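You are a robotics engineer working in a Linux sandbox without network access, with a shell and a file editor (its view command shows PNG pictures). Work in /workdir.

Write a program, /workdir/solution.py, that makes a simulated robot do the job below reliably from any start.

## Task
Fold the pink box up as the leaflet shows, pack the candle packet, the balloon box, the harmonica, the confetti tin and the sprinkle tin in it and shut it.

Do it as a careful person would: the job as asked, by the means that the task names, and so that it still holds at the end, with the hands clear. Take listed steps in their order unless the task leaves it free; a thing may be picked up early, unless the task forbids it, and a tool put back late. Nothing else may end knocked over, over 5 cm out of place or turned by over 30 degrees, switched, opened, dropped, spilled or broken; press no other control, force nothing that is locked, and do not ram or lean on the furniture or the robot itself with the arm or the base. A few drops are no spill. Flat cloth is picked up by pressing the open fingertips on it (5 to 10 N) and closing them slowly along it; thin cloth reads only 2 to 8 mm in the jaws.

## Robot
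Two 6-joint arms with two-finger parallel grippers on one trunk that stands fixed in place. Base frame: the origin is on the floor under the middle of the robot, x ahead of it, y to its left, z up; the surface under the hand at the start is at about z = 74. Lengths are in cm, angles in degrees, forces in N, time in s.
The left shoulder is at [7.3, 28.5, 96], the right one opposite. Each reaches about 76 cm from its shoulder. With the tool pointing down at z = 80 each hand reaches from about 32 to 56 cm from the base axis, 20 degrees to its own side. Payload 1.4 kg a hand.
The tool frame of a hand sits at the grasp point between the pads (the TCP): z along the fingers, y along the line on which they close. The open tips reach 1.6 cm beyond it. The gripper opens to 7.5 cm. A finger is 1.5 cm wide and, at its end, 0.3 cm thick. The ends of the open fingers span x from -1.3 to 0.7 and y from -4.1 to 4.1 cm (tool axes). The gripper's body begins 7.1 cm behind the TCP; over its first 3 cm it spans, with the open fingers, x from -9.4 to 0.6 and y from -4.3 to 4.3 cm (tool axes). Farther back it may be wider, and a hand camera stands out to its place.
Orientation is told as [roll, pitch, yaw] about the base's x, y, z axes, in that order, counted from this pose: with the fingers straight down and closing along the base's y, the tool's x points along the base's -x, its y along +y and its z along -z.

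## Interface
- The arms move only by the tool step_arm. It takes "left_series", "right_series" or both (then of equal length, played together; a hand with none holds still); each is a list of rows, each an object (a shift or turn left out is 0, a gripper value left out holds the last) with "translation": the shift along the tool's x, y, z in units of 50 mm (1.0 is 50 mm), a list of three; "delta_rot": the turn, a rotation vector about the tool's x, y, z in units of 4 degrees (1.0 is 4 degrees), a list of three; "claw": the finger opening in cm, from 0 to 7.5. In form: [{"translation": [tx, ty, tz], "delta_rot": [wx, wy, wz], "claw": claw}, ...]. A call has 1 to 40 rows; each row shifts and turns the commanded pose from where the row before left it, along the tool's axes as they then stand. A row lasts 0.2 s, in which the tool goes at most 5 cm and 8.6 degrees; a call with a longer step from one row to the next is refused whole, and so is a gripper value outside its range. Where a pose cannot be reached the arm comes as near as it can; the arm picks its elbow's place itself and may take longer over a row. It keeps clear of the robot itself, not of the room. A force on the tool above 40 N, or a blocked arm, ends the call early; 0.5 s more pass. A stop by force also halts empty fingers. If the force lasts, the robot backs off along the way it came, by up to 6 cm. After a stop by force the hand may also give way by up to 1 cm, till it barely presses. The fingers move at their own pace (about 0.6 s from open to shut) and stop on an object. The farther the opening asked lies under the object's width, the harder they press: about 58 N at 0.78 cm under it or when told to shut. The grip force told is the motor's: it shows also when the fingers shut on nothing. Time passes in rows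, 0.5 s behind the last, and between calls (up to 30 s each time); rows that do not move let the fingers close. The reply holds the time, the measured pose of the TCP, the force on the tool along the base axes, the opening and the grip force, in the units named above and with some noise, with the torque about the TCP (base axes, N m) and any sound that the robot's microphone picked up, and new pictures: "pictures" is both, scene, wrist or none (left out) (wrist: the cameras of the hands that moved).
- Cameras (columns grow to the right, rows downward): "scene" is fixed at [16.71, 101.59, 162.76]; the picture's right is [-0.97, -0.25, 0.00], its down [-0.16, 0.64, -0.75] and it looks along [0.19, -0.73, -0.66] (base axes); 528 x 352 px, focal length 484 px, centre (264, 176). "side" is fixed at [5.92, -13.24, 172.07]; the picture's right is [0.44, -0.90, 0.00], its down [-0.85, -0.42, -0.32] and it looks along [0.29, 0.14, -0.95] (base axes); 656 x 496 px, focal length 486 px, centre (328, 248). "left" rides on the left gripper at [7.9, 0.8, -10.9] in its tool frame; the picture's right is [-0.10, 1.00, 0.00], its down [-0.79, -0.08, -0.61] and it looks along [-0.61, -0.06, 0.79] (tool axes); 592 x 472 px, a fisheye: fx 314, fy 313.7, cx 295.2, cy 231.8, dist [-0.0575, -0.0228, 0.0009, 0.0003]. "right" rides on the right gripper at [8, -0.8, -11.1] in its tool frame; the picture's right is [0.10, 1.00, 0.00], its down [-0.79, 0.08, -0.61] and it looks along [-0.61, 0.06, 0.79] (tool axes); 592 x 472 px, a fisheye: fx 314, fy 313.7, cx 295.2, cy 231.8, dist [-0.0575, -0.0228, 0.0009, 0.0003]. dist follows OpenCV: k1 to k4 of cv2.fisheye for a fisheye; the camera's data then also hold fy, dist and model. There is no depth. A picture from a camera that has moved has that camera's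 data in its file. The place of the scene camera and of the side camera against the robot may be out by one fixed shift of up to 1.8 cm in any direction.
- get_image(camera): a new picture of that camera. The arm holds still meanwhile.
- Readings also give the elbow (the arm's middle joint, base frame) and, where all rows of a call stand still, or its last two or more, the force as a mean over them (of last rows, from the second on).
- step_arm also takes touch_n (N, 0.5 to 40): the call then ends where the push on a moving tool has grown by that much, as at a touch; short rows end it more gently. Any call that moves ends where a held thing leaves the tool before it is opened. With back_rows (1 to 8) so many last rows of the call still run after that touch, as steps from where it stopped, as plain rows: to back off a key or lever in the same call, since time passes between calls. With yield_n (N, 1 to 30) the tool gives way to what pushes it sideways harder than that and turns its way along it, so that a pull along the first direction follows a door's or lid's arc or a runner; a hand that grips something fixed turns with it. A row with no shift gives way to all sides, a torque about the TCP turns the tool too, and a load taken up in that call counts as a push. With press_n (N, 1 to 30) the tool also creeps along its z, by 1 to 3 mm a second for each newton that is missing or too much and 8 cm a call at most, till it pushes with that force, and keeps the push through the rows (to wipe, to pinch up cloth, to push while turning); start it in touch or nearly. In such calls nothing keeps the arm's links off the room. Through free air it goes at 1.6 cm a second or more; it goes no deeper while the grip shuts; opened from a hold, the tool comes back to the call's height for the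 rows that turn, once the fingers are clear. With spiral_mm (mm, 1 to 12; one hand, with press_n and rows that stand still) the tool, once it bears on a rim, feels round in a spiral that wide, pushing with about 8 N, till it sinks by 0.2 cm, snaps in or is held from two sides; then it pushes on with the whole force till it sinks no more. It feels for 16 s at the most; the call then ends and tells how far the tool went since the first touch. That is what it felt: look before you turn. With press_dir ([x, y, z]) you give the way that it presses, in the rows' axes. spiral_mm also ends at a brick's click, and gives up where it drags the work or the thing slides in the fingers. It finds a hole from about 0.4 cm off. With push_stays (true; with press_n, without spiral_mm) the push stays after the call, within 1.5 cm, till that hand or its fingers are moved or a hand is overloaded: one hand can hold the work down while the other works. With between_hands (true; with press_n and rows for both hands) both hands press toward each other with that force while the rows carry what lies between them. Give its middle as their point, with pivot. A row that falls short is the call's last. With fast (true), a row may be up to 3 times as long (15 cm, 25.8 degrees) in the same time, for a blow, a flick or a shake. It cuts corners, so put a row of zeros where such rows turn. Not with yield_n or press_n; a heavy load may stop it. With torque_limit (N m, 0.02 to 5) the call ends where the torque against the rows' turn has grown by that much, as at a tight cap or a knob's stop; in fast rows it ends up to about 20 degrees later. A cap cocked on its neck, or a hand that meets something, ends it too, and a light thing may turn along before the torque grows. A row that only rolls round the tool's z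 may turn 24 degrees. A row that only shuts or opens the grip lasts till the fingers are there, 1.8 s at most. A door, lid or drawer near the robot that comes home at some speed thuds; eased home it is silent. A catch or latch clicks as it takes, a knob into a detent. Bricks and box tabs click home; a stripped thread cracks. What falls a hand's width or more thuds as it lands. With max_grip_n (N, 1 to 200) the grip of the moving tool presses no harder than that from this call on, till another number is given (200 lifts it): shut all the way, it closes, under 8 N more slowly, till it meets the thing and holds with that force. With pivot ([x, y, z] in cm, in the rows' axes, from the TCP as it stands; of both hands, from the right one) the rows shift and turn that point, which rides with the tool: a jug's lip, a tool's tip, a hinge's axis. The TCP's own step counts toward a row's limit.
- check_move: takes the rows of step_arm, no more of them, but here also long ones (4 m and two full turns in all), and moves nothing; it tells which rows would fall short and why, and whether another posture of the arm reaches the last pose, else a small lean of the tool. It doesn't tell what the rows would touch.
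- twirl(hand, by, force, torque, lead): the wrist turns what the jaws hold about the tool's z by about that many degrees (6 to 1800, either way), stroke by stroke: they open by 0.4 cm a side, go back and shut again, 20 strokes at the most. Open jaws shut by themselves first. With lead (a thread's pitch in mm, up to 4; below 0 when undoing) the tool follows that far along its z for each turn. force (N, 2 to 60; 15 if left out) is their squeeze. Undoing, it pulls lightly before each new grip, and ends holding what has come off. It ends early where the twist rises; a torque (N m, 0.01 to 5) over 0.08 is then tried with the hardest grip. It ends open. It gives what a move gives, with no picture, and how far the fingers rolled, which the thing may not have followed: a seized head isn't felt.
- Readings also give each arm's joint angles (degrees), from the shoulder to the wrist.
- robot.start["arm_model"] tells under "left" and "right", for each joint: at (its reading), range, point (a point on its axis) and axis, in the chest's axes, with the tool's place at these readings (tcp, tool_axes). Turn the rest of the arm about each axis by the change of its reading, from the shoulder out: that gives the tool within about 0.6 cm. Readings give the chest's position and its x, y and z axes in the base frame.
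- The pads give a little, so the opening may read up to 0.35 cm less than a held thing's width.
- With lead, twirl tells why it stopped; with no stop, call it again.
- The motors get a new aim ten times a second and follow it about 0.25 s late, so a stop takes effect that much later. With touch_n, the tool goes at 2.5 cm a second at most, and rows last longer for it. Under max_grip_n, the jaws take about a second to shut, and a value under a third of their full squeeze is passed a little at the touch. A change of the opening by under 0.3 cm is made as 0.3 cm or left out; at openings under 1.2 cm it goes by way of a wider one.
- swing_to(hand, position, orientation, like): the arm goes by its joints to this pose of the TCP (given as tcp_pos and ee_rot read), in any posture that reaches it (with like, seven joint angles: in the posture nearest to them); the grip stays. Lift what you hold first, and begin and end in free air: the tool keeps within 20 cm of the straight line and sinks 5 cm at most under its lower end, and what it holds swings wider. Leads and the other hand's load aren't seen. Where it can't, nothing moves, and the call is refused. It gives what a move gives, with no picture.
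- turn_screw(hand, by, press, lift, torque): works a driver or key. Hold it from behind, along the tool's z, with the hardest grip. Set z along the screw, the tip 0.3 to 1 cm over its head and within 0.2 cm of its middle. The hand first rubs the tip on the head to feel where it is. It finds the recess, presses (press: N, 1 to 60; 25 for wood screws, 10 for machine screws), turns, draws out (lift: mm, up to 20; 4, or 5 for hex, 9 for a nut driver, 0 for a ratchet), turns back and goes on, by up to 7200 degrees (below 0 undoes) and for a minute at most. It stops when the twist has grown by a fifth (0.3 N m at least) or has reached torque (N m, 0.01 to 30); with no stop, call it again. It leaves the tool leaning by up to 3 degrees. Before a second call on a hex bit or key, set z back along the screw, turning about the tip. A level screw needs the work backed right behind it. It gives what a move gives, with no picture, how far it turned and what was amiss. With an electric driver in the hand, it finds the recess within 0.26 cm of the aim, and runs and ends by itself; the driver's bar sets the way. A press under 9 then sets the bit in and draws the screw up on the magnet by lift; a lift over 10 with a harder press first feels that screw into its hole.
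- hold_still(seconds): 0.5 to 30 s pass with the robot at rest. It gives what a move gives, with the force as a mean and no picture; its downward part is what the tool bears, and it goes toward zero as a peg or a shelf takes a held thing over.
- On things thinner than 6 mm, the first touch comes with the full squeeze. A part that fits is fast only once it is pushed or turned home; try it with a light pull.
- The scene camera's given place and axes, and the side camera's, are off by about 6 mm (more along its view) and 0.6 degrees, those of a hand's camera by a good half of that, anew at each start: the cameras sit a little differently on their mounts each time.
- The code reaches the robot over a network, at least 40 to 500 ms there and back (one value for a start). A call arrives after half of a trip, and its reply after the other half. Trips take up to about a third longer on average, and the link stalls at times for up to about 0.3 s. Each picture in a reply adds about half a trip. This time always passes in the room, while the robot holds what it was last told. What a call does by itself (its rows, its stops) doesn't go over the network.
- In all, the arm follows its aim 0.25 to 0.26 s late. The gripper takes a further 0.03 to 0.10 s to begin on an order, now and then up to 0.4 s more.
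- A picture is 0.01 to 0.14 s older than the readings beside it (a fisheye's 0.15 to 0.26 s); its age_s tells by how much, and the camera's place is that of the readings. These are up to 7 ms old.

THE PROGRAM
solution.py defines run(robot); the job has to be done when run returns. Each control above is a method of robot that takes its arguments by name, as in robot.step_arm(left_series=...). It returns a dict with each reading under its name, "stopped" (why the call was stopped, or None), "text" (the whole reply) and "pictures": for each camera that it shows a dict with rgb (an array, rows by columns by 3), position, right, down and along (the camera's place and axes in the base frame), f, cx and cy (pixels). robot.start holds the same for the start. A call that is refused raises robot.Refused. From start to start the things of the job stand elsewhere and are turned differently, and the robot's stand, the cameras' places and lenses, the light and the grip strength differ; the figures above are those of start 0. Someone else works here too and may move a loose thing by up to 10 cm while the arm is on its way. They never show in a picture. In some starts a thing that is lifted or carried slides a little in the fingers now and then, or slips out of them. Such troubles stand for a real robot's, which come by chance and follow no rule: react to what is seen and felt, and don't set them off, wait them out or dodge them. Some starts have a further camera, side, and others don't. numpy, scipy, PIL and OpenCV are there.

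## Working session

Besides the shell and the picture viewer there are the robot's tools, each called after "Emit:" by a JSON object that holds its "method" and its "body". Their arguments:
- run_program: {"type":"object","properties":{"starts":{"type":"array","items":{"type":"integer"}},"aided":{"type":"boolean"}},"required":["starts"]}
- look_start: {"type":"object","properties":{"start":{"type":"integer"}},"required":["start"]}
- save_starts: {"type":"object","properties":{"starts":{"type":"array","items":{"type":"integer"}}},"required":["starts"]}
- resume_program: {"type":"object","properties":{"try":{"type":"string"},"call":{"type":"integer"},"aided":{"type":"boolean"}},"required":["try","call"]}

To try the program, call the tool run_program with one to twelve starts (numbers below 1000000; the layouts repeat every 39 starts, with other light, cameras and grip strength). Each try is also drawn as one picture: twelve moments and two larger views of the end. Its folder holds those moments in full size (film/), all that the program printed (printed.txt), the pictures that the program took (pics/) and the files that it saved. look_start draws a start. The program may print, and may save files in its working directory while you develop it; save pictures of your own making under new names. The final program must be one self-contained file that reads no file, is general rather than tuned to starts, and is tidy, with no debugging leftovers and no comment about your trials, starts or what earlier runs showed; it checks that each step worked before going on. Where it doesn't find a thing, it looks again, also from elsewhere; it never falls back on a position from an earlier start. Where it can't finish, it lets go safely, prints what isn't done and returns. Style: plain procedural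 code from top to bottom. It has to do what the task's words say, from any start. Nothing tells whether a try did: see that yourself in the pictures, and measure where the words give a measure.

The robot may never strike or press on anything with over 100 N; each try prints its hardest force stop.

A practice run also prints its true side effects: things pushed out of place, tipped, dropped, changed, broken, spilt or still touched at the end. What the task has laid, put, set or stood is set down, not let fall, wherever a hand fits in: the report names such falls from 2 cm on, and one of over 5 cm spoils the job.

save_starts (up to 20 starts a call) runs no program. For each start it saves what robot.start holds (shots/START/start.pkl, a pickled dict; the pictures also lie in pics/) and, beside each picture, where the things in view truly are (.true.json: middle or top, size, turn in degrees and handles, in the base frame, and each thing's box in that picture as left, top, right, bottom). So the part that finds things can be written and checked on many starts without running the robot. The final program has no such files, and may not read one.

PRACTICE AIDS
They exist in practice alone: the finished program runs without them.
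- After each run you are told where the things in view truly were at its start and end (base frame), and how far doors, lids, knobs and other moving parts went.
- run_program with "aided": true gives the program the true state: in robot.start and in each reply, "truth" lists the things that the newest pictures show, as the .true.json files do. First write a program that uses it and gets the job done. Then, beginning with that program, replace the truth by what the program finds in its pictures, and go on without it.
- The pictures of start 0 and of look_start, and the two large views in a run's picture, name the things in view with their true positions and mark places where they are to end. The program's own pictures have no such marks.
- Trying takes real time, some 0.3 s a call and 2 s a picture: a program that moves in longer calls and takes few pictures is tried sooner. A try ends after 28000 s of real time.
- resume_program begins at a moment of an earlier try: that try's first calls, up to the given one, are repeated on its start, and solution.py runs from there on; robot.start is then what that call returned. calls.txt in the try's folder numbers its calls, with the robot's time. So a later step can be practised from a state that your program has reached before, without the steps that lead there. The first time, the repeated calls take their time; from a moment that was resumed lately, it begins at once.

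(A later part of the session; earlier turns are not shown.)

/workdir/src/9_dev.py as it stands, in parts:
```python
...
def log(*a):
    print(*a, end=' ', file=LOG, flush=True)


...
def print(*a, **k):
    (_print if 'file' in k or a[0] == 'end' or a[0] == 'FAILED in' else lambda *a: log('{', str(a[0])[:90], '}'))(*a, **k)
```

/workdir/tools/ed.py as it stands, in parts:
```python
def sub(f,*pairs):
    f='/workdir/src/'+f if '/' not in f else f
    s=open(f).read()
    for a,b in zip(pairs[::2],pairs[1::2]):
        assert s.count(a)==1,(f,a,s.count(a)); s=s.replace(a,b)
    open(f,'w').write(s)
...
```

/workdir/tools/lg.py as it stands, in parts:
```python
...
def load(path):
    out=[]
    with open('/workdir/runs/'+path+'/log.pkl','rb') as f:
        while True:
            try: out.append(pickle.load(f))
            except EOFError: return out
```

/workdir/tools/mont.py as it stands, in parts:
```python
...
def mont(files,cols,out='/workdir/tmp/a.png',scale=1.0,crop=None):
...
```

```bash
cd /workdir && cat src/4_fold.py
```

```text
# ---------------------------------------------------------------- folding with one hand

WIDTH = {'sideL': 3.9, 'sideR': 3.9, 'wingL': 2.88, 'wingR': 2.88, 'flap': 3., 'hood': 4.38}


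def tip(flip, y=0.):
    return np.array([-.2, y * flip, 1.6])


def jaws(K, rise, place, flip, y=0., lean=0.):
    """Pose with the jaws across the crease K and a fingertip at a place of its cross-section.

    The hand stands at the angle rise over the unfolded panel and leans along the crease by lean;
    y picks the fingertip: half the opening, negative for the inner one.
    """
    return K @ at(rx(rise - 90) @ ry(lean) @ rz(90 - 90 * flip) @ DOWN, place, tip(flip, y))


def corner(lean):
    """How much deeper than its middle the lower corner of a leaning fingertip lies."""
    return .85 * sin(abs(lean))


def come(hand, pose, claw, *panels, height=6.):
    """Hovers over pose(), which follows the box, looks, and comes down to it."""
    for _ in range(3):
        first = pose()
        hover(hand, first, claw, height)
        look(hand, *panels)
        if gap(first, pose())[0] < 2:
            break
    go(hand, shift(pose(), [0, 0, 1]))
    go(hand, pose(), step=.6)


def pin(K, flip, rise, claw, depth, z=.07, force=0., pull=0., step=.9, rows=1, grip=True):
    """Queues a pose of the left hand in which its inner fingertip presses the card at a depth behind the crease."""
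    go('left', jaws(K, rise, [0, -depth, z], flip, -claw / 2), push=K[:3, :3] @ [0, -pull, -force], point=tip(flip, -claw / 2),
       claw=claw if grip else None, step=step, rows=rows)


def pin_force(name):
    """How hard to pin the card; near the shoulder the joints' friction adds much to the force that is read."""
    return np.interp(np.linalg.norm((crease(name)[:3, 3] - shoulder('left'))[:2]), (20, 34), (21, 26 if WIDTH[name] > 3.5 else 24))


def prise(name, flip, grip):
    """Gets a flat panel's edge off the table: the jaws squeeze it toward the crease and roll."""
    K, claw, force = crease(name), WIDTH[name] + 2.1, pin_force(name)
    pin(K, flip, 86.5, claw, 1.3, z=1)
    settle('left')
    pin(K, flip, 86.5, claw, 1.3, step=.5)
    pin(K, flip, 86.5, claw, 1.3, force=force, step=.5, rows=6)
    send()
    pin(K, flip, 86.5, claw - .9, 1., force=force, step=2, grip=False)
    go('left', push=None, claw=0)
    send(rest=4, max_grip_n=grip)
    rise = 122 if name == 'hood' else 114
    while rise > 100 and ease('left', jaws(K, rise, [0, -1, 0], flip, -claw / 2)) < 0:
        rise -= 2
    pin(K, flip, rise, opening('left'), 1., force=force, step=.4, rows=8, grip=False)
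    arm['left']['claw'] = opening('left')
    pin(K, flip, rise, claw, 1., z=1.5, step=1)
    pin(K, flip, 90, 7.5, 2.4, z=2.5, step=2)
    send()
    go('left', rows=1)
    send(max_grip_n=200, rest=0)


def stroke(name, flip, peak):
    """Bends a raised panel further: the inner fingertip pins the card while the outer pad carries the edge round.

    The pad keeps the same spot on the edge all the way, since it would jam in sliding. Returns the angle aimed at.
    """
    K, width, start = crease(name), WIDTH[name], angle(name)
    steep = start > 55 and peak > 115
    over = .9 if steep else width * sin(start)
    lead = .25 if 18 < start and not steep else 0
    depth = 5.2 if steep else min(6.8 - width * cos(start), 3.5 if width < 3.5 else 3.)
    force = pin_force(name)

    def touch(a):
        c = over - lead * min(1, (a - start) / 50)
        _, y, z = polar(width, a) + [0, depth - .3, -.27]
        rise = 90 + atan(z, y) - np.degrees(np.arcsin(min(c / np.hypot(y, z), 1)))
        if a < rise:
            return rise, np.sqrt(max(y * y + z * z - c * c, 0)) - .15
        _, y, z = polar(width - c, a) + [0, depth - .3, 0]
        return 90 + atan(z, y), np.hypot(y, z) - .15

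    top = start
    while top < (peak if start > 18 or name == 'hood' else start + min(42, 28 + start)):
        rise, claw = touch(top + 1)
        if rise > 125 or ease('left', jaws(K, rise, [0, -depth, 0], flip, -claw / 2)) < 0:
            break
        top += 1
    wide = min(7.5, width * cos(start) + depth + .7 + steep)
    pin(K, flip, 88, wide, depth, z=1.5, step=2)
    pin(K, flip, 88, wide, depth, step=.5)
    pin(K, flip, 88, wide, depth, force=force, step=.5, rows=6)
    send()
    if steep:
        pin(K, flip, touch(start)[0], wide, depth, force=force)
    else:
        pin(K, flip, 88, depth - .45 + width * cos(start), depth, force=force, pull=3, step=.5, rows=2)
    for a in np.linspace(start, top, max(3, int((top - start) / 15)) + 1)[1:]:
        load = np.interp(a, (75, 120), (force, 17)) if peak > 115 else force
        pin(K, flip, *touch(a), depth, force=load, pull=np.interp(a, (100, 160), (4, 0)))
    if top > 150:
        claw = touch(180)[1]
        for rise, z in ((90, .2), (87, .1), (86.5, .05)):
            go('left', jaws(K, rise, [0, -depth, z], flip, -claw / 2), push=[0, 0, -20], point=tip(flip), claw=claw, step=.9, rows=2)
    for a in np.arange(top, 95, -22)[1:]:
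        pin(K, flip, *touch(a), depth, force=load)
    pin(K, flip, touch(min(top, 110))[0], 7.5, depth, force=load, rows=4)
    pin(K, flip, 90, 7.5, depth, z=1.5, step=1)
    pin(K, flip, 90, 7.5, depth, z=2.5, step=2)
    send()
    return top


def bending_ease(name, flip):
    upright, *tilted = (ease('left', jaws(crease(name), rise, [0, y, z], flip)) for rise, y, z in ((88, 1.4, 2.5), (106, -1, 0), (120, -1, 0)))
    return min(upright, tilted[0]) + max(tilted[1], 0) / 5


def best_flip(name):
    return max((1, -1), key=lambda flip: bending_ease(name, flip))


def bend(name, peak, goal, place=None):
    """Bends a panel of the flat blank up, stroke by stroke, till it rests at the angle goal; the box is kept near place."""
    if place:
        bring(*place)
    flip, grips = best_flip(name), cycle((18, 22, 15) if name in ('flap', 'hood') else (15, 19, 12))
    peaks = cycle(peak + np.array([2, 5, 8, 11]) if name == 'flap' else [peak])

    def ready():
        return jaws(crease(name), 90, [0, -2.4, 2.5], flip, -3.75)

    def done():
        if gap(arm['left']['aim'], ready())[0] > 3.5:
            come('left', ready, 7.5, name, height=4)
            send()
        look('left', name)
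        return angle(name) >= goal

    def action():
        if place and np.linalg.norm(world['box'][:2, 3] - place) > 4:
            bring(*place)
        elif angle(name) < 4:
            prise(name, flip, next(grips))
        else:
            stroke(name, flip, next(peaks) if angle(name) > 35 else peak)

    insist(f'folding the {name}', done, action, tries=14)
    lift_off('left', 5)


def carry(name, box):
    """Slides the box to another place, holding it by a raised side."""
    rise = min(90, angle(name) + 33)
    claw = min(5.6, 3.9 * sin(max(rise - angle(name), 0)) + 2.6)
    deep = .7 + claw * cos(rise) / sin(rise) / 1.5

    def grip(flip, off=0., out=deep, K=None):
        return jaws(crease(name) if K is None else K, rise, polar(out, rise, off), flip)

    there = box @ inv(world['box']) @ crease(name)
    flip, _ = choose('left', lambda flip, _: [grip(flip), grip(flip, K=there)], (0,))
    come('left', lambda: grip(flip, claw / 2 - .9, 4.5), claw, name, height=3)
    go('left', grip(flip, claw / 2 - .9), step=1.2)
    go('left', grip(flip, .3), claw=1.6, step=.4)
    go('left', grip(flip), claw=0)
    wait('left', 2)
    send()
    if not .03 < opening('left') < 1:
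        raise Trouble('the side is not between the fingers')
    world['box'] = box
    go('left', grip(flip), push=[0, 0, -1], step=2, rows=3)
    wait('left', 2)
    go('left', grip(flip, claw / 2 - .9, deep + .2), claw=claw, step=1, rows=3)
    go('left', above('left', grip(flip, claw / 2 - .9, 5), 2.5))
    send()
    look('left', name)


def bring(x, y, yaw=0):
    """Puts the box at a place unless it is there already."""
    box, name = frame(rz(yaw), [x, y, TABLE]), 'sideL' if angle('sideL') > 25 else 'sideR'
    insist('moving the box', lambda: gap(box, world['box'])[0] < 2 and gap(box, world['box'])[1] < 6, lambda: carry(name, box))


def sweep_ear(end):
    """Swings a front ear in: one fingertip pins the floor near its corner and the other goes round it."""
    sx, name = (-1 if end == 'L' else 1), 'front ear' + end

    def pose(heading, claw, flip, z=0.):
        out = np.array([sx * cos(heading), -sin(heading), 0])
        K = world['box'] @ frame(np.c_[np.cross(out, [0, 0, 1]), out, [0, 0, 1]], [sx * 7.45, -4.33, .2 + z])
        return jaws(K, 94, [0, 0, 0], flip, -claw / 2)

    flip, _ = choose('left', lambda flip, _: [pose(heading, 4, flip) for heading in (38, 100)], (0,))
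    come('left', lambda: pose(38, 7.5, flip), 7.5, name, 'side' + end)
    go('left', push=[0, 0, -25], point=tip(flip, -3.75), step=.5, rows=3)
    send()
    for heading, claw in ((48, 6.), (65, 5.), (85, 3.5), (100, 2.), (100, .8)):
        go('left', pose(heading, claw, flip), push=[0, 0, -25], point=tip(flip, -claw / 2), claw=claw, step=.5)
    send()
    go('left', pose(100, 6, flip), push=[0, 0, -25], point=tip(flip, -3), claw=6, step=.9, rows=3)
    go('left', pose(100, 6, flip, 1), step=1)
    go('left', pose(100, 6, flip, 7))
    send()
    look('left', name, 'side' + end)


# ---------------------------------------------------------------- the front wall, with both hands

HOOD = ('front', 'top', 'inner')
CORNERS = ('sideL', 'sideR', 'front earL', 'front earR')
FRONT_FLIP, FRONT_LEAN = -1, 30


def swing(hand, K, pose, point, goal, force, skew, stride=18):
    """Pushes a panel round its crease; pose(a) puts the finger on it at angle a, and the push grows while the panel lags."""
    def spoke(T):
        return put(inv(K) @ T, point)[1:]

    grid = np.arange(goal - 160, goal + 40, 5.)
    table = np.degrees(np.unwrap([np.arctan2(*spoke(pose(a))[::-1]) for a in grid]))

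    def reached():
        return float(np.interp((atan(*spoke(where(hand))[::-1]) - table[20] + 180) % 360 - 180 + table[20], table, grid))

    now, push = reached(), force / 2
    for k in range(18):
        aim = min(goal, now + (stride if k else stride / 2))
        direction = polar(-push * np.tan(np.radians(skew(now))), np.interp((now + aim) / 2, grid, table), -push)
        go(hand, pose(aim), push=K[:3, :3] @ direction, point=point, step=.6, rows=4)
        send()
        now = reached()
        if now > goal - 4:
            break
        lag = 1.5 * np.radians(aim - now) * np.hypot(*spoke(where(hand)))
        push = float(np.clip(push + (0 if k else force / 2) + np.clip(lag, -.7, 1.3), 0, 14))
    return now


def anchor():
    """The left hand pins the back of the floor."""
    def pose(flip, lean):
        return jaws(world['box'] @ frame(rz(180), [0, 4.5, THICK]), 118, [0, 0, .15], flip, 0, lean)

    way = choose('left', lambda flip, lean: [pose(flip, lean)], (20, 30))
    come('left', lambda: pose(*way), 0, *HOOD)
    go('left', push=[0, 0, -22], step=.5, rows=3)
    send()


def front_jaws(rise, y, z, claw, side=1):
    """Pose of the right hand with its outer (side 1) or inner fingertip at a place before the front crease."""
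    return jaws(crease('front'), rise, np.r_[0, y, z] + polar(corner(FRONT_LEAN), rise), FRONT_FLIP, side * claw / 2, FRONT_LEAN)


def front_step(rise, y, z, pull=0., lift=0., claw=7.5, side=1, **options):
    go('right', front_jaws(rise, y, z, claw, side), push=crease('front')[:3, :3] @ [0, -pull, lift],
       point=tip(FRONT_FLIP, side * claw / 2), claw=claw, step=.6, **options)


def raise_front():
    """The right hand's outer finger lifts the front wall, then holds it upright while the inner one pins the floor."""
    come('right', lambda: front_jaws(58, 7.4, 1., 7.5), 7.5, *HOOD)
    if angle('front') < 35:
        front_step(58, 5.6, .25)
        settle('right')
        front_step(58, 4.3, .15)
        front_step(58, 4.3, .15, pull=5)
        send()
        swing('right', crease('front'), lambda a: front_jaws(58 + a / 4, *polar(4.2, a)[1:], 7.5), tip(FRONT_FLIP, 3.75),
              82, 4.5, lambda a: 45 + a / 6)
        for a in (55, 28):
            front_step(58 + a / 4, *polar(4.3, a + 2)[1:])
    extra = np.zeros(6)
    for rise, y, z, pull, lift, claw in ((66, 4.2, .7, 0, 0, 7.5), (70, 2.3, .7, 0, 0, 7.5), (82, 1.9, 1.1, 3, 1.5, 7.5),
                                         (90, 1., 1.3, 5, 1, 6.4), (91, .05, 1., 6, 0, 5.4), (91, .05, .3, 6, 0, 5.4)):
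        front_step(rise, y, z, pull, lift, claw, more=extra)
        send()
        extra = extra + .6 * lack('right')
    front_step(91, -5.35, .13, 6, -17, 5.4, -1, more=extra, rows=4)
    front_step(91, -5.35, .13, 0, -17, 5.4, -1, rows=2)
    send()


def stand_near_side():
    """Stands the near side upright, so that its ear snaps under the wall top."""
    def pose(y, z=2.):
        return jaws(crease('sideL', 3.5), 90, [0, y, z], 1, 0, 45)

    come('left', lambda: pose(1.8), 4.6, *HOOD, *CORNERS)
    settle('left')
    go('left', pose(-1.9), claw=3.6, step=.4, push=crease('sideL')[:3, :3] @ [0, -2, 0])
    wait('left', 2)
    go('left', pose(.6, 2.5), claw=4, step=.6)
    go('left', pose(1., 7))
    send()


def stand_far_side():
    """Stands the far side upright likewise, with one fingertip on the floor."""
    def pose(claw, z=.13):
        return jaws(crease('sideR', -2.5), 92, [0, -4.2, z + corner(30)], -1, -claw / 2, -30)

    def press(claw, pull=0., **options):
        go('left', pose(claw), push=crease('sideR')[:3, :3] @ [0, -pull, -22], point=tip(-1, -claw / 2), claw=claw, **options)

    come('left', lambda: pose(7.5, 1), 7.5, *HOOD, *CORNERS)
    settle('left')
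    go('left', pose(7.5), step=.5)
    press(7.5, step=.5, rows=4)
    press(4.3, 3, step=.4)
    send()
    press(7.5, 3, step=.8, rows=3)
    lift_off('left')
    send()


def roll_hood():
    """The left fingertip rolls the inner wall over the ears, till the right hand's inner finger can take it."""
    K = crease('front') @ frame(p=[-6, -.15, 4.1])

    def pose(a, rise=None, by=(0, 0, 0)):
        place = polar(np.interp(a, (130, 170), (3.3, 2.9)), a) + by
        return jaws(K, rise or np.interp(a, (130, 180, 265), (152, 145, 139)), place, -1, 0, -3)

    go('left', pose(110, 152, [0, -5, 4]), claw=0, joint=True)
    go('left', pose(118, 152, [0, 0, 1.3]), step=1.5)
    settle('left')
    go('left', pose(125, 152), step=.5)
    send()
    return swing('left', K, pose, tip(-1), 222, 5, lambda a: max(10, 165 - a), stride=16)


def squeeze_front():
    """The right hand takes the inner wall over from the left one, closes it on the front wall and wipes it down."""
    go('left', push=None, more=-.45 * arm['left']['sag'], rows=3)
    send()
    for claw in (5.4, 3.2):
        front_step(90, .1, .7, claw=claw, rows=4)
        send()
    lift_off('left', 7)
    send()
    for claw in (2.4, 1.7, 1.2, .9):
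        front_step(90, .1, .7, claw=claw, rows=2)
    send()
    go('right', claw=0)
    wait('right', 3)
    send(max_grip_n=45)
    go('right', push=[0, 0, -26], rows=5)
    for grip in (45, 24, 14, 9, 6):
        go('right', push=None, claw=0, rows=2)
        send(max_grip_n=grip)
    go('right', rows=3)
    go('right', claw=7.5, step=1, rows=6)
    wait('right', 2)
    send(max_grip_n=200)
    lift_off('right', 7)
    send()


def press_home():
    """Presses the top of the front wall till the tabs click into their slots."""
    def pose(flip, z=0.):
        return jaws(crease('front') @ frame(rz(90), [0, -.45, WALL + .1]), 90, [0, 0, z], flip)

    flip, _ = choose('left', lambda flip, _: [pose(flip)], (0,))
    come('left', lambda: pose(flip, 1.4), 0, *HOOD)
    if angle('front') < 80:
        raise Trouble('the tabs have not caught')
    settle('left')
    go('left', pose(flip), step=.3)
    for force in (10, 20, 30):
        go('left', push=[0, 0, -force], rows=4)
    send()
    lift_off('left')
    send()


def lock_front():
    anchor()
    raise_front()
    lift_off('left')
    stand_near_side()
    stand_far_side()
    look('left', *HOOD, *CORNERS)
    roll_hood()
    squeeze_front()
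    aside('right')
    press_home()
    look('left', *HOOD, *CORNERS)


# ---------------------------------------------------------------- the back wall and the lid

def side_grip(flip, out=0.):
    return jaws(crease('sideR', 1.7 + out), 90, [0, 0, 3.1 + out], flip, 0, 45 if flip < 0 else 37)


def hold_side(flip):
    """The right hand takes the far side near the front and holds the box down; with flip 1 it is clear of the lid's way."""
    come('right', lambda: side_grip(flip, 1.5), 3., height=4)
    settle('right')
    go('right', side_grip(flip), step=.6)
    go('right', claw=0)
    wait('right', 3)
    send()
    if not .03 < opening('right') < 1:
        raise Trouble('the side is not between the fingers')
    go('right', push=[0, 0, -10], rows=3)
    send()


def free_side(flip):
    go('right', rows=3)
    go('right', claw=2.5)
    wait('right', 2)
    go('right', side_grip(flip, 1.8), step=1)
    go('right', shift(side_grip(flip, 3), -5 * world['box'][:3, 1]))
    send()


def tuck_ear(end):
    """Folds a back ear flat against its side, so that it springs back no further than square."""
    sx, name = (-1 if end == 'L' else 1), 'back ear' + end
    start = angle(name) - 38

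    def pose(a, flip, lean, z=2.3):
        return jaws(world['box'] @ frame(rz(90), [sx * (9.65 - 2.9 * sin(a)), 6.33 + 2.9 * cos(a), z]), 90, [0, 0, 0], flip, 0, lean)

    way = choose('left', lambda *way: [pose(start, *way, 9), pose(start, *way), pose(90, *way), pose(155, *way)], (0, 15, -15) if end == 'L' else (0, 15, 25, 35))
    come('left', lambda: pose(start, *way), 0, name)
    settle('left')
    axes = world['box'][:3, :3]
    for a in np.linspace(start, 150, 9)[1:]:
        go('left', pose(a, *way), step=1., push=axes @ [-sx * cos(a), -sin(a), 0])
    go('left', pose(157, *way), push=axes @ [sx * 2.5, 0, 0], rows=2)
    send()
    go('left', pose(140, *way), rows=2)
    go('left', pose(140, *way, 8))
    send()
    look('left', name)


def lid_pose(total):
    """The lid's pose when it has turned by so much in all: the back wall stands up first."""
    back = min(total, 88)
    return world['box'] @ folded({'back': back, 'lid': total - back})['lid']


def lid_turn():
    return angle('back') + angle('lid')


def lift_lid():
    """Raises back wall and lid by a wing, far enough for a finger to get under them."""
    def pose(total, flip, z=1.1):
        return jaws(lid_pose(total) @ frame(rz(90), [-9.22, 17.5, 0]), 90, [0, 0, z], flip, 0, 35)

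    flip, _ = choose('left', lambda flip, _: [pose(total, flip) for total in (0, 30, 56)], (0,))
    come('left', lambda: pose(lid_turn(), flip), 3, 'back', 'lid')
    settle('left')
    go('left', claw=0)
    wait('left', 4)
    send(max_grip_n=20)
    for total in np.linspace(lid_turn(), 56, 11)[1:]:
        go('left', pose(total, flip), step=1.5, push=lid_pose(total)[:3, 2] * 1.5)
    for total in (49, 42, 35):
        go('left', pose(total, flip), step=1.5)
    go('left', claw=3)
    wait('left', 2)
    go('left', pose(35, flip, 7))
    send(max_grip_n=200)
    look('left', 'back', 'lid')


def lid_finger(total, flip, lean, off=0.):
    """Pose of the left hand with its fingertips on the outside of the lid, near the flap."""
    rise, inward = np.interp(total, (30, 170), (55, 63)), np.interp(total, (100, 140), (2.3, 3))
    place = put(inv(world['box']) @ lid_pose(total), [0, 23, 0]) - polar(inward, max(total, rise + 23), -.3 - off)
    return jaws(world['box'], rise, place, flip, 0, lean)


def push_lid(goal, last):
    """Puts a finger behind the lid and pushes it round to goal. Returns the flip and lean, which serve up to last."""
    way = choose('left', lambda *way: [lid_finger(total, *way) for total in (lid_turn(), goal, last)], (0, 15, -15, 30, -30))
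    come('left', lambda: lid_finger(lid_turn(), *way, 2.5), 0, 'back', 'lid')
    go('left', lid_finger(lid_turn(), *way, 1), step=1.5)
    for total in np.linspace(lid_turn(), goal, int((goal - lid_turn()) / 10) + 2)[1:]:
        go('left', lid_finger(total, *way), push=lid_pose(total)[:3, 2] * 2, step=1.2)
    send()
    return way


def stand_lid():
    """Creases the back wall and the lid, and lets them spring back to where they rest."""
    way = push_lid(115, 115)
    for total in (110, 90, 70, 55):
        go('left', lid_finger(total, *way), step=1.5)
    go('left', lid_finger(55, *way, 3))
    lift_off('left')
    send()
    look('left', 'back', 'lid')


def horn(rise, flip, depth=.8, by=(0, 0, 0)):
    """Pose and opening of the right hand with its inner finger hooked over the front wall like a shoehorn."""
    claw = (.8 * cos(rise) + .93) / sin(rise) + .2
    return jaws(world['box'] @ frame(rz(180), [0, -5.85, 4.18]), rise, polar(-depth, rise) + by, flip, -claw / 2), claw


def hook_front():
    flip, _ = choose('right', lambda flip, _: [horn(38, flip)[0], horn(68, flip)[0]], (0,))
    come('right', lambda: horn(38, flip, by=(0, 3, 1.5))[0], horn(38, flip)[1], height=3)
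    go('right', horn(38, flip, by=(0, .7, .4))[0], step=1)
    settle('right')
    go('right', horn(38, flip, by=(0, -.3, .3))[0], step=.4)
    send()
    world['box'] = shift(world['box'], .15 * world['box'][:3, 1])
    go('right', horn(38, flip)[0], rows=3)
    send()
    return flip


def shut_lid():
    """The left hand lowers the lid while the right one guides the flap in behind the front wall."""
    def lower(total, down, back=.3, rows=3):
        go('left', shift(lid_finger(total, *way), back * world['box'][:3, 1]), push=[0, 0, -down], step=.8, rows=rows)
        send()

    def guide(rise):
        pose, claw = horn(rise, flip)
        go('right', pose, push=2 * world['box'][:3, 1], point=(0, 0, -2), claw=claw, step=.5, rows=3)
        send()

    def stuck():
        return (where('left') - arm['left']['aim'])[2, 3]

    hold_side(1)
    way = push_lid(142, 175)
    free_side(1)
    lower(150, 1, 0)
    world['angles'].update(back=86, lid=64)
    flip = hook_front()
    lower(156, 1, 0)
    for rise in (48, 58, 68):
        guide(rise)
    for total in (158, 163, 168, 172, 174):
        lower(total, 2.5)
        if stuck() > .7 and total < 165:
            guide(77)
            lower(total + 2, 2.5)
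        elif stuck() > 2:
            break
        elif total == 168:
            guide(68)
    last = total if stuck() > 2 else 180
    lower(last - 6, 2)
    go('right', horn(60, flip, depth=-.7)[0], claw=2.2, step=.5, rows=4)
    go('right', horn(60, flip, depth=-4)[0])
    send()
    if last == 180:
        lower(180, 3)
        lower(180, 7)
    for total in (180, 177, 172, 165, 155, 135, 115, 95):
        if total <= last:
            lower(total, 0, rows=2)
    go('left', lid_finger(95, *way, 3))
    lift_off('left')
    go('right', claw=7.5)
    lift_off('right', 5)
    look('right', 'back', 'lid')
```

```bash
cd /workdir && cat src/5_items.py
```

```text
# ---------------------------------------------------------------- the things to pack

# Length, width and height of each thing, and its place on the box's floor.
THINGS = {'candle packet': ((7., 4., 1.7), (3.6, -1.75)), 'balloon box': ((5., 4.5, 1.8), (-5.6, 1.9)),
          'harmonica': ((7., 2.5, 1.7), (-4.7, -2.55)), 'confetti tin': ((4.4, 4.4, 1.7), (4.7, 3.)),
          'sprinkle tin': ((4., 4., 1.8), (-.3, 3.5))}
AROUND = np.array([(cos(a), sin(a)) for a in np.arange(0, 360, 11.25)])
SCANS = [('right', 46, -16, 22), ('right', 30, -24, 0), ('right', 50, 0, 32), ('left', 47, 22, 25), ('left', 30, 18, 0),
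         ('left', 50, 5, 35), ('right', 32, -4, 0), ('right', 56, -28, 35), ('right', 42, -34, 10)]
LOW, HIGH = 2.6, 5.1        # carrying heights over the other things and over the walls


def footprint(name):
    half = np.array(THINGS[name][0][:2]) / 2
    return half * AROUND / (1 if 'tin' in name else np.abs(AROUND).max(1, keepdims=True))


def distance_to(name, T, points):
    """How far points of the table lie outside a thing's footprint."""
    local = np.abs((points - T[:2, 3]) @ T[:2, :2])
    half = np.array(THINGS[name][0][:2]) / 2
    return np.linalg.norm(local, axis=-1) - half[0] if 'tin' in name else (local - half).max(-1)


def fit_thing(name, blob, viewer):
    """Lays a thing's silhouette round a blob of points at the height of its top; returns its pose and the misfit."""
    level, reach = TABLE + 1.75, (blob @ AROUND.T).max(0)
    floor = TABLE + THICK * on_floor(blob.mean(0))
    heights = [THINGS[name][0][2]] + [0.] * (name != 'harmonica')
    body = np.concatenate([at_height(footprint(name), z) for z in heights])

    def errors(x):
        rays = put(frame(rz(x[2]), [x[0], x[1], floor]), body) - viewer
        shadow = viewer[:2] + rays[:, :2] * (level - viewer[2]) / rays[:, 2:]
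        return np.r_[(shadow @ AROUND.T).max(0) + x[3] - reach, 2 * x[3]]

    side = cv2.minAreaRect(blob.astype(np.float32))[2]
    best = min((least_squares(errors, [*blob.mean(0), yaw, 0], loss='soft_l1', f_scale=.1, x_scale=[1, 1, 20, 1])
                for yaw in (side, side + 90)), key=lambda fit: fit.cost)
    yaw = 0 if 'tin' in name else (best.x[2] + 90) % 180 - 90
    return frame(rz(yaw), [*best.x[:2], floor]), np.sqrt(np.mean(best.fun ** 2)) + abs(best.x[3]) / 3


def find_things(picture, camera):
    """The things that show whole in a picture, each told by its colour and its size."""
    step, found = .125, {}
    red, blue, light = np.moveaxis(from_above(picture, camera, picture['hues'], TABLE + 1.75, step), -1, 0)
    hue, strong = atan(blue, red), np.hypot(red, blue) > .24
    white = (np.abs(red - .04) < .16) & (np.abs(blue + .04) < .15) & (light > .7)
    masks = {'candle packet': (blue - red > .44) & (blue > .015), 'balloon box': strong & (hue > -68) & (hue < -25),
             'harmonica': white, 'confetti tin': strong & (hue < -118) & (blue < -.17),
             'sprinkle tin': strong & (hue > -108) & (hue < -72)}
    for name, mask in masks.items():
        mask = cv2.medianBlur((mask & (light > .12)).astype(np.uint8), 3)
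        joined = mask if name == 'harmonica' else cv2.dilate(mask, np.ones((5, 5), np.uint8))
        _, labels, stats, _ = cv2.connectedComponentsWithStats(joined)
        area, fits = np.prod(THINGS[name][0][:2]) / step ** 2, []
        for k in np.nonzero((stats[:, 4] > .5 * area) & (stats[:, 4] < 3 * area))[0]:
            blob = np.argwhere((labels == k) & ((mask > 0) | white)) * step + MAP_CORNER
            if mask[labels == k].sum() > .25 * area:
                fits.append(fit_thing(name, blob, camera[:3, 3]))
        if fits and min(misfit for _, misfit in fits) < .4:
            found[name] = min(fits, key=lambda fit: fit[1])
    return found


def on_floor(place):
    x, y, _ = put(inv(world['box']), [*place[:2], TABLE])
    return abs(x) < 9 and abs(y) < 6.3


def note_things(picture, hand):
    """Notes the things that a picture shows and returns their names."""
    found = find_things(picture, eye(hand))
    for name, (T, _) in found.items():
        world['things'][name] = T
    return set(found)


def scan_table(wanted, least=1):
    """Pictures the table from one place after another till the wanted things are found; notes where the table is."""
    wanted, last = set(wanted), None
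    for count, (hand, *view) in enumerate(SCANS, 1):
        if last and last != hand:
            aside(last)
        picture, last = overview(hand, *view), hand
        wanted -= note_things(picture, hand)
        world['table'] = np.maximum(world.get('table', 0), from_above(picture, eye(hand), picture['teal'], TABLE, 1.))
        if count >= least and not wanted:
            break
    aside(last)
    if wanted:
        raise Unfinished('finding the ' + ' and the '.join(wanted))


def table_room():
    """For each square centimetre of the map, how far it is from the table's edge and from all that stands on the table."""
    free = (world['table'] > .5).astype(np.uint8)
    for points in [card_points()] + [put(T, at_height(footprint(name), 0)) for name, T in world['things'].items()]:
        hull = cv2.convexHull(np.round(points[:, :2] - MAP_CORNER).astype(np.int32)[:, ::-1])
        cv2.fillPoly(free, [hull], 1)
    free = cv2.morphologyEx(np.pad(free, 4), cv2.MORPH_CLOSE, np.ones((5, 5), np.uint8))
    return cv2.distanceTransform(free, cv2.DIST_L2, 5)[4:-4, 4:-4]


def room_at(x, y):
    return float(map_coordinates(world['room'], [[x - MAP_CORNER[0]], [y - MAP_CORNER[1]]], order=1)[0])


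def holds(name, skews):
    """Ways to hold a thing, the plainest first: the tool's pose in the thing's frame and the width between the fingers."""
    length, width, _ = THINGS[name][0]
    axes = range(0, 360, 15) if 'tin' in name else (0, 180) if length > 6 else (0, 90, 180, 270)
    ways = [(axis, skew, lean, back) for axis in axes for skew in ((0,) if 'tin' in name else skews)
            for lean in (20, 28, 10, 0, 35, 42, 47, 50, -15, -30) for back in (0, .6 if 'tin' in name else 1.3)]
    for axis, skew, lean, back in sorted(ways, key=lambda way: abs(way[1]) + abs(way[2] - 20) + 25 * way[3]):
        hold = at(tool(axis + skew, lean), [-back * cos(axis), -back * sin(axis), .25 + corner(lean)], tip(1))
        yield hold, (length if axis % 180 else width) / cos(skew) + 1.5 * sin(abs(skew))


def obstacles(name):
    """Points of the raised card and of the other things."""
    card = card_points()
    return np.concatenate([card[card[:, 2] > TABLE + 1]] + [put(T, at_height(footprint(thing), z))
                          for thing, T in world['things'].items() if thing != name for z in (.9, 1.8)])


def free_at(hand, pose, claw, points, least):
    """Whether a hand reaches a pose with so much ease, and meets none of the points there."""
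    if ease(hand, pose) < least or ease(hand, shift(pose, [0, 0, HIGH])) < least:
        return False
    x, y, z = put(inv(pose), points).T
    up, out = 1.6 - z, np.abs(y) - claw / 2
    fingers = np.max([-up, up - 8.7, -out, out - .3 - .42 * up, x - .7, -1.3 - up - x], 0)
    body = np.linalg.norm(balls(hand, joints_of(hand, pose))[7:-2, None] - points, axis=2) - RADII[7:-2, None]
    return min(fingers.min(), body.min()) > 0


def plan_move(name, T, targets, hand='right', skews=(0,), least=6, points=None):
    """A hold that serves where a thing lies and at one of the targets, given as places and headings of the hand; or None."""
    points = obstacles(name) if points is None else points
    for hold, width in holds(name, skews):
        start = T @ hold
        if free_at(hand, start, min(7.5, width + (.9 if on_floor(T[:3, 3]) else 2)), points, least):
            for place, heading in targets:
                end = frame(rz(heading - yaw_of(hold @ frame(DOWN))), place) @ hold
                if free_at(hand, end, width + .3, points[:1] + 99 if on_floor(place) else points, least) and ease(hand, blend(start, end, .5)) > 0:
                    return hand, hold, width, end
    return None


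def slot(name):
    """Where a thing belongs in the box, with the headings of the hand that leave the fingers room there."""
    place = put(world['box'], [*THINGS[name][1], THICK])
    return [(place, yaw_of(world['box']) + heading) for heading in ((75, 85, 65) if name == 'confetti tin' else (0,))]


def plan_staging(name):
    """A move that takes a thing to a free spot on the right, from where it can be packed."""
    spots = [np.array([x, y, TABLE]) for x in np.arange(26, 54, 2.) for y in np.arange(-38, -13, 2.) if room_at(x, y) > 5.5
             and all(np.hypot(x - T[0, 3], y - T[1, 3]) > 9 for thing, T in world['things'].items() if thing != name)]
    spots.sort(key=lambda place: abs(np.linalg.norm((place - shoulder('right'))[:2]) - 38) / 2 + np.linalg.norm(place - world['things'][name][:3, 3]) / 4)
    for hand, least in (('right', 6), ('left', 6), ('right', 0), ('left', 0)):
        targets = [(place, bearing(hand, place) + more) for more in (0, 25, -25) for place in spots[::2]]
        plan = plan_move(name, world['things'][name], targets, hand, (0, 12, -12, 22, -22, 32, -32), least)
        if plan:
            return plan
    return None


def move_thing(name, planner):
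    """Picks a thing up and sets it down as the planner says."""
    plan = planner()
    for attempt in range(4):
        if plan is None:
            raise Trouble(f'there is no way to take the {name}')
        hand, hold, width, end = plan
        start = world['things'][name] @ hold
        if attempt and gap(arm[hand]['aim'], shift(start, [0, 0, 5.5]))[0] < 2.5:
            break
        hover(hand, start, 7.5, 5.5)
        if name not in note_things(take(hand), hand):
            scan_table([name])
        plan = planner()
    else:
        raise Trouble(f'the {name} is not where it was seen')
    inside = on_floor(start[:3, 3])
    go(hand, shift(start, [0, 0, HIGH if inside else 2.2]), claw=min(7.5, width + (1 if inside else 2.4)))
    settle(hand)
    go(hand, start, step=.8)
    go(hand, claw=0)
    wait(hand, 5)
    send(max_grip_n=12)
    if not THINGS[name][0][1] - .6 < opening(hand) < width + .5:
        raise Trouble(f'the {name} is not between the fingers')
    world['carrying'] = True
    go(hand, shift(start, [0, 0, HIGH if inside else LOW]), step=1.5)
    if on_floor(end[:3, 3]) and not inside:
        x, y, _ = put(inv(world['box']), end[:3, 3])
        go(hand, shift(end, world['box'][:3, :3] @ [0, -12.5 - y, LOW]), step=2.5)
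        go(hand, shift(end, world['box'][:3, :3] @ [0, -11 - y, HIGH]), step=1.5)
    go(hand, shift(end, [0, 0, HIGH if inside or on_floor(end[:3, 3]) else LOW]), step=2.5)
    settle(hand)
    go(hand, end, step=.7)
    send(rest=2)
    world['carrying'] = False
    world['things'][name] = end @ inv(hold)
    go(hand, claw=opening(hand) + (.8 if on_floor(end[:3, 3]) else 2))
    wait(hand, 2)
    go(hand, shift(end, [0, 0, 2.2]), step=.8)
    go(hand, shift(end, [0, 0, 6.5]))
    go(hand, claw=7.5)
    wait(hand, 2)
    send(max_grip_n=200)
    note_things(take(hand), hand)
    if hand == 'left':
        aside(hand)


def clear_way():
    """Moves the things that lie where the box is to be folded."""
    def in_way():
        names = [name for name, T in world['things'].items() if T[1, 3] > -10.5]
        return sorted(names, key=lambda name: -np.linalg.norm(world['things'][name][:3, 3] - shoulder('right')))

    def action():
        name = next((name for name in in_way() if plan_staging(name)), in_way()[0])
        move_thing(name, lambda: plan_staging(name))

    insist('clearing the table', lambda: not in_way(), action, tries=9)
    aside('right')


def pack(name):
    def planner():
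        return plan_move(name, world['things'][name], slot(name), least=3) or plan_staging(name)

    insist(f'packing the {name}', lambda: np.linalg.norm(world['things'][name][:3, 3] - slot(name)[0][0]) < 1.5,
           lambda: move_thing(name, planner), tries=5)
```

```bash
cd /workdir && cat tools/build.py tools/sol.py tools/lg.py tools/w.py tools/tr.sh tools/ed.py tools/mont.py; ls runs | tail -20; ls runs/116_start32 | head -30
```

```text
"""build.py [final] [resume=RUN/STEP] [until=STEP] [true=look,find_blank] [extra=file]"""
import sys,glob
o=dict(a.split('=') if '=' in a else (a,1) for a in sys.argv[1:])
s=''.join(open(f).read() for f in sorted(glob.glob('/workdir/src/[1-8]_*.py')))
if 'final' not in o:
    s+=open('/workdir/src/9_dev.py').read()+f"RESUME={o.get('resume')!r};UNTIL={o.get('until')!r};WATCH={o.get('watch','').split(',')!r};SPY={o.get('spy')!r};SHOW={o.get('show','front,top,inner,sideL,sideR').replace('_',' ').split(',')!r}\n"
    for n in filter(None,o.get('true','').split(',')): s+=f'{n}=true_{n}\n'
    if 'extra' in o: s+=open(o['extra']).read()
open('/workdir/solution.py','w').write(s)
"""import the current sources as a module (no dev part)"""
import glob,types,numpy as np
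M=types.ModuleType('sol');exec(compile(''.join(open(f).read() for f in sorted(glob.glob('/workdir/src/[1-8]_*.py'))),'sol','exec'),M.__dict__)
np.set_printoptions(precision=1,suppress=True,linewidth=200,legacy='1.25')
import pickle
def load(path):
    out=[]
    with open('/workdir/runs/'+path+'/log.pkl','rb') as f:
        while True:
            try: out.append(pickle.load(f))
            except EOFError: return out
"""w.py RUN FROM TO names [hand]: true angles per call, box pose, fingertip in the box frame"""
import sys,glob,pickle;sys.path.insert(0,'/workdir/tools')
from lg import load
from sol import *
N={'sL':'left side','sR':'right side','feL':'left front ear','feR':'right front ear','beL':'left back ear','beR':'right back ear','fr':'front wall','top':'wall top','in':'inner wall','back':'back wall','lid':'lid','flap':'lid flap','wL':'left lid wing','wR':'right lid wing'}
run,a,b,names=sys.argv[1],int(sys.argv[2]),int(sys.argv[3]),sys.argv[4].split(',');hands=sys.argv[5].split(',') if sys.argv[5:] else []
L=load(run);g=np.eye(4);off={h:np.zeros(6) for h in M.HANDS};B=None
cks=[pickle.load(open(f,'rb')) for f in glob.glob(f'/workdir/runs/{run}/*.ck')]
if cks:
    ck=min(cks,key=lambda c:abs(c[2]-a));g=ck[1].get('gauge',g);off={h:ck[0][h]['offset'] for h in M.HANDS}
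for e in L:
    if e[0]!='call' or not a<=e[1]<=b or e[2]=='get_image':continue
    r=e[4];t={x['name'].replace('pink box ',''):x for x in r.get('truth') or []};p=t.get('pink box')
    if p:B=g@M.frame(M.rz(p['yaw']),[*p['centre'][:2],74])
    o=[str(e[1])]+[f"{n}={t[N[n]]['now']:.0f}" for n in names if N[n] in t]+(['@%.1f,%.1f/%.0f'%(*p['centre'][:2],p['yaw'])+(' t%d'%p['tilt'] if p['tilt']>1 else '')] if p else [])
    for h in hands:
        if h+'_series' in e[3] and B is not None:
            T=M.inv(B)@M.pose_of(h,np.delete(np.array(r[h+'_joint angles']),2)+off[h])
            o.append(h[0]+'%.1f,%.1f,%.1f'%tuple(M.put(T,[0,0,1.6]))+' F%d,%d,%d'%tuple(-np.round(B[:3,:3].T@r[h+'_contact_force']))+' w%.1f'%r[h+'_grip_width'])
    print(*o,(r['stopped'] or '')[22:60],r.get('heard') or '')
#!/bin/bash
# tr.sh RUN [pattern]: traces of all starts of a run
for d in /workdir/runs/$1_*; do echo "== ${d##*/}"; grep -E "${2:-.}" $d/trace.txt | sed -E 's/( recover)+/ recover/g; s/ c( c)+/ c+/g' | cut -c1-${3:-1500}; done
def sub(f,*pairs):
    f='/workdir/src/'+f if '/' not in f else f
    s=open(f).read()
    for a,b in zip(pairs[::2],pairs[1::2]):
        assert s.count(a)==1,(f,a,s.count(a)); s=s.replace(a,b)
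    open(f,'w').write(s)
def cut(f,a,b,new):
    """replace from marker a up to marker b"""
    f='/workdir/src/'+f if '/' not in f else f
    s=open(f).read();i=s.index(a);j=s.index(b,i+1) if b else len(s)
    open(f,'w').write(s[:i]+new+s[j:])
import sys,glob,os
from PIL import Image,ImageDraw
def mont(files,cols,out='/workdir/tmp/a.png',scale=1.0,crop=None):
    ims=[Image.open(f).convert('RGB') for f in files]
    if crop: ims=[i.crop(crop) for i in ims]
    ims=[i.resize((int(i.width*scale),int(i.height*scale)),Image.LANCZOS) for i in ims]
    w=max(i.width for i in ims);h=max(i.height for i in ims)
    W=Image.new('RGB',(w*cols,h*((len(ims)+cols-1)//cols)))
    for k,(i,f) in enumerate(zip(ims,files)):
        ImageDraw.Draw(i).text((3,3),os.path.basename(f),fill=(255,255,0));W.paste(i,(w*(k%cols),h*(k//cols)))
    W.save(out)
if __name__=='__main__':
    mont(sys.argv[3:],int(sys.argv[1]),scale=float(sys.argv[2]))
112_start32
113_start32
114_start32
115_start32
116_start11
116_start23
116_start3
116_start32
117_start0
117_start1
117_start10
117_start13
117_start15
117_start2
117_start23
117_start27
117_start30
117_start31
117_start33
117_start8
calls.txt
clear_way.ck
close_front.ck
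crease_hood.ck
crease_lid.ck
film
film.png
fold_front_ears.ck
log.pkl
pack_all.ck
pics
place_box.ck
prepare.ck
printed.txt
raise_back.ck
raise_sides.ck
shut.ck
solution.py
trace.txt
```

```bash
cd /workdir && ls runs/116_start32/pics | head -6 && cat > tools/looks.py <<'E'
"""dataset of look pictures with truth"""
import sys,glob,pickle,os;sys.path.insert(0,'/workdir/tools')
from lg import load
import numpy as np,cv2
N={'sideL':'left side','sideR':'right side','front earL':'left front ear','front earR':'right front ear','back earL':'left back ear','back earR':'right back ear','front':'front wall','top':'wall top','inner':'inner wall','back':'back wall','lid':'lid','flap':'lid flap','wingL':'left lid wing','wingR':'right lid wing'}
def looks(run):
    out=[];ang={}
    for e in load(run):
        if e[0]=='call':
            t={x['name'].replace('pink box ',''):x for x in e[4].get('truth') or []}
            ang.update({n:t[m]['now'] for n,m in N.items() if m in t})
        if e[0]=='look':
            d=dict(e[4]);t={x['name'].replace('pink box ',''):x for x in d['truth'] or []}
            d.update(run=run,n=e[1],hand=e[2],names=e[3],true=dict(ang),fresh={n for n,m in N.items() if m in t},tb=t.get('pink box'),things={k:v for k,v in t.items() if k not in N.values() and k!='pink box'})
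            del d['truth'];out.append(d)
    return out
if __name__=='__main__':
    D=[]
    for r in sorted(glob.glob('/workdir/runs/11[6-9]_*')+glob.glob('/workdir/runs/1[2-9]?_*')):
        r=os.path.basename(r)
        if not os.path.exists(f'/workdir/runs/{r}/log.pkl'): continue
        L=looks(r);pics=sorted(glob.glob(f'/workdir/runs/{r}/pics/*.png'))
        print(r,len(L),len(pics),os.path.basename(pics[-1]) if pics else '')
        D+=L
    pickle.dump(D,open('/workdir/tmp/looks.pkl','wb'))
E
python tools/looks.py; grep get_image runs/116_start32/calls.txt | head -3; grep -c get_image runs/116_start32/calls.txt
```

```text
000_left.json
000_left.png
000_right.json
000_right.png
000_scene.json
000_scene.png
116_start11 14 45 170_left.png
116_start23 38 60 250_left.png
116_start3 50 91 478_left.png
116_start32 97 141 714_right.png
117_start0 1 25 076_left.png
117_start1 14 41 140_left.png
117_start10 61 106 511_left.png
117_start13 52 91 453_left.png
117_start15 47 89 412_left.png
117_start2 16 43 149_left.png
117_start23 48 78 357_left.png
117_start27 1 26 075_left.png
117_start30 0 27 116_right.png
117_start31 81 128 523_right.png
117_start33 14 42 148_left.png
117_start8 13 42 145_left.png
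4 5.0 s get_image
6 7.9 s get_image
9 14.0 s get_image
137
```

```bash
cd /workdir && ls runs/116_start32/pics | grep png | sed -n 4,12p; cat runs/116_start32/pics/004_left.json; python - <<'E'
import pickle,os,collections
D=pickle.load(open('tmp/looks.pkl','rb'))
print(len(D),sum(os.path.exists(f"runs/{d['run']}/pics/{d['n']:03d}_{d['hand']}.png") for d in D))
print(collections.Counter((d['step'],d['hand'],d['names']) for d in D))
print([ (d['n'],d['names'][0] if d['names'] else '') for d in D if d['run']=='116_start32'])
E
```

```text
000_side.png
004_left.png
007_left.png
011_left.png
013_left.png
017_left.png
020_left.png
023_left.png
026_left.png
{"position": [26.86, 24.39, 102.15], "right": [0.3823, 0.9234, 0.0345], "down": [0.4887, -0.2337, 0.8406], "along": [0.7842, -0.3045, -0.5406], "f": 314.0, "cx": 295.2, "cy": 231.8, "fy": 313.7, "dist": [-0.0575, -0.0228, 0.0009, 0.0003], "model": "fisheye", "age_s": 0.213}547 90
Counter({('raise_sides', 'left', ('sideL',)): 174, ('raise_sides', 'left', ('sideR',)): 65, ('crease_hood', 'left', ('hood',)): 54, ('close_front', 'left', ('front', 'top', 'inner', 'sideL', 'sideR', 'front earL', 'front earR')): 44, ('crease_lid', 'left', ('flap',)): 30, ('close_front', 'left', ('front', 'top', 'inner')): 29, ('fold_front_ears', 'left', ('front earR', 'sideR')): 16, ('close_front', 'right', ('front', 'top', 'inner')): 16, ('fold_front_ears', 'left', ('front earL', 'sideL')): 15, ('crease_lid', 'left', ('wingL',)): 15, ('close_front', 'left', ('sideL',)): 14, ('crease_lid', 'left', ('wingR',)): 13, ('fold_front_ears', 'left', ('sideL',)): 12, ('raise_back', 'left', ('back earL',)): 10, ('raise_back', 'left', ('back', 'lid')): 8, ('shut', 'right', ()): 8, ('raise_back', 'left', ('sideL',)): 4, ('raise_back', 'left', ('back earR',)):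 4, ('place_box', 'left', ('sideL',)): 4, ('shut', 'left', ('back', 'lid')): 4, ('shut', 'right', ('back', 'lid')): 4, ('raise_back', 'right', ()): 2, ('crease_lid', 'left', ('sideL',)): 2})
[(59, 'sideL'), (61, 'sideL'), (67, 'sideL'), (70, 'sideL'), (73, 'sideL'), (76, 'sideL'), (79, 'sideL'), (81, 'sideL'), (84, 'sideL'), (86, 'sideR'), (88, 'sideR'), (94, 'sideR'), (97, 'sideR'), (104, 'sideR'), (106, 'sideR'), (109, 'sideR'), (112, 'sideR'), (115, 'sideR'), (118, 'sideL'), (121, 'sideL'), (123, 'sideR'), (125, 'sideR'), (128, 'sideR'), (131, 'front earL'), (135, 'front earL'), (137, 'front earR'), (142, 'front earR'), (144, 'hood'), (146, 'hood'), (155, 'hood'), (158, 'hood'), (161, 'hood'), (164, 'hood'), (167, 'hood'), (170, 'sideL'), (173, 'sideL'), (195, 'front'), (198, 'front'), (216, 'front'), (223, 'front'), (230, 'front'), (270, 'front'), (277, 'front'), (279, 'flap'), (281, 'flap'), (290, 'flap'), (296, 'flap'), (299, 'flap'), (302, 'flap'), (305, 'flap'), (308, 'flap'), (310, 'wingL'), (312, 'wingL'), (321, 'wingL'), (324, 'wingL'), (327, 'wingL'), (330, 'wingL'), (333, 'wingL'), (336, 'wingL'), (338, 'wingR'), (340, 'wingR'), (346, 'wingR'), (349, 'wingR'), (352, 'wingR'), (355, 'wingR'), (359, 'wingR'), (362, 'sideL'), (365, 'sideL'), (368, ''), (376, 'back earR'), (383, 'back earR'), (385, 'back earL'), (392, 'back earL'), (395, 'back earL'), (402, 'back earL'), (404, 'back'), (410, 'back'), (412, 'back'), (415, 'back'), (419, 'sideL'), (422, 'sideL'), (488, ''), (494, 'back'), (499, ''), (527, 'back'), (529, ''), (535, 'back'), (540, ''), (567, 'back'), (569, ''), (575, 'back'), (580, ''), (608, 'back'), (610, ''), (618, 'back'), (623, ''), (651, 'back')]
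```

```bash
cd /workdir && python - <<'E'
import sys;sys.path.insert(0,'tools')
from ed import *
sub('/workdir/tools/looks.py',"    out=[];ang={}\n","    out=[];ang={};pics=[p for p in sorted(glob.glob(f'/workdir/runs/{run}/pics/*.png'),key=lambda p:int(os.path.basename(p).split('_')[0])) if '/000_' not in p];k=-1\n",
"        if e[0]=='call':\n","        if e[0]=='call':\n            k+=e[2]=='get_image'\n","d.update(run=run,","d.update(pic=pics[k],run=run,",
"        print(r,len(L),len(pics),os.path.basename(pics[-1]) if pics else '')\n","        assert all(d['hand'] in d['pic'] for d in L),r\n")
E
python tools/looks.py; python - <<'E'
import pickle,sys
sys.path.insert(0,'/workdir/tools')
from mont import mont
D=pickle.load(open('/workdir/tmp/looks.pkl','rb'))
L={d['n']:d for d in D if d['run']=='116_start32'}
ns=[59,61,67,73,84,112,131,135,146,158,167,198]
mont([L[n]['pic'] for n in ns],3,scale=.8)
for n in ns: print(n,L[n]['names'],{k:round(v) for k,v in L[n]['true'].items() if abs(v)>1})
E
```

```text
59 ('sideL',) {}
61 ('sideL',) {}
67 ('sideL',) {'sideL': 9}
73 ('sideL',) {'sideL': 20}
84 ('sideL',) {'sideL': 55}
112 ('sideR',) {'sideL': 55, 'sideR': 28}
131 ('front earL', 'sideL') {'sideL': 55, 'sideR': 60}
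135 ('front earL', 'sideL') {'sideL': 55, 'front earL': 58, 'sideR': 60}
146 ('hood',) {'sideL': 55, 'front earL': 58, 'sideR': 60, 'front earR': 57}
158 ('hood',) {'sideL': 55, 'front earL': 58, 'top': 16, 'inner': -1, 'sideR': 60, 'front earR': 57}
167 ('hood',) {'sideL': 55, 'front earL': 58, 'top': 48, 'inner': 1, 'sideR': 58, 'front earR': 57}
198 ('front', 'top', 'inner') {'sideL': 55, 'front earL': 58, 'top': 48, 'inner': 1, 'sideR': 58, 'front earR': 57}
```

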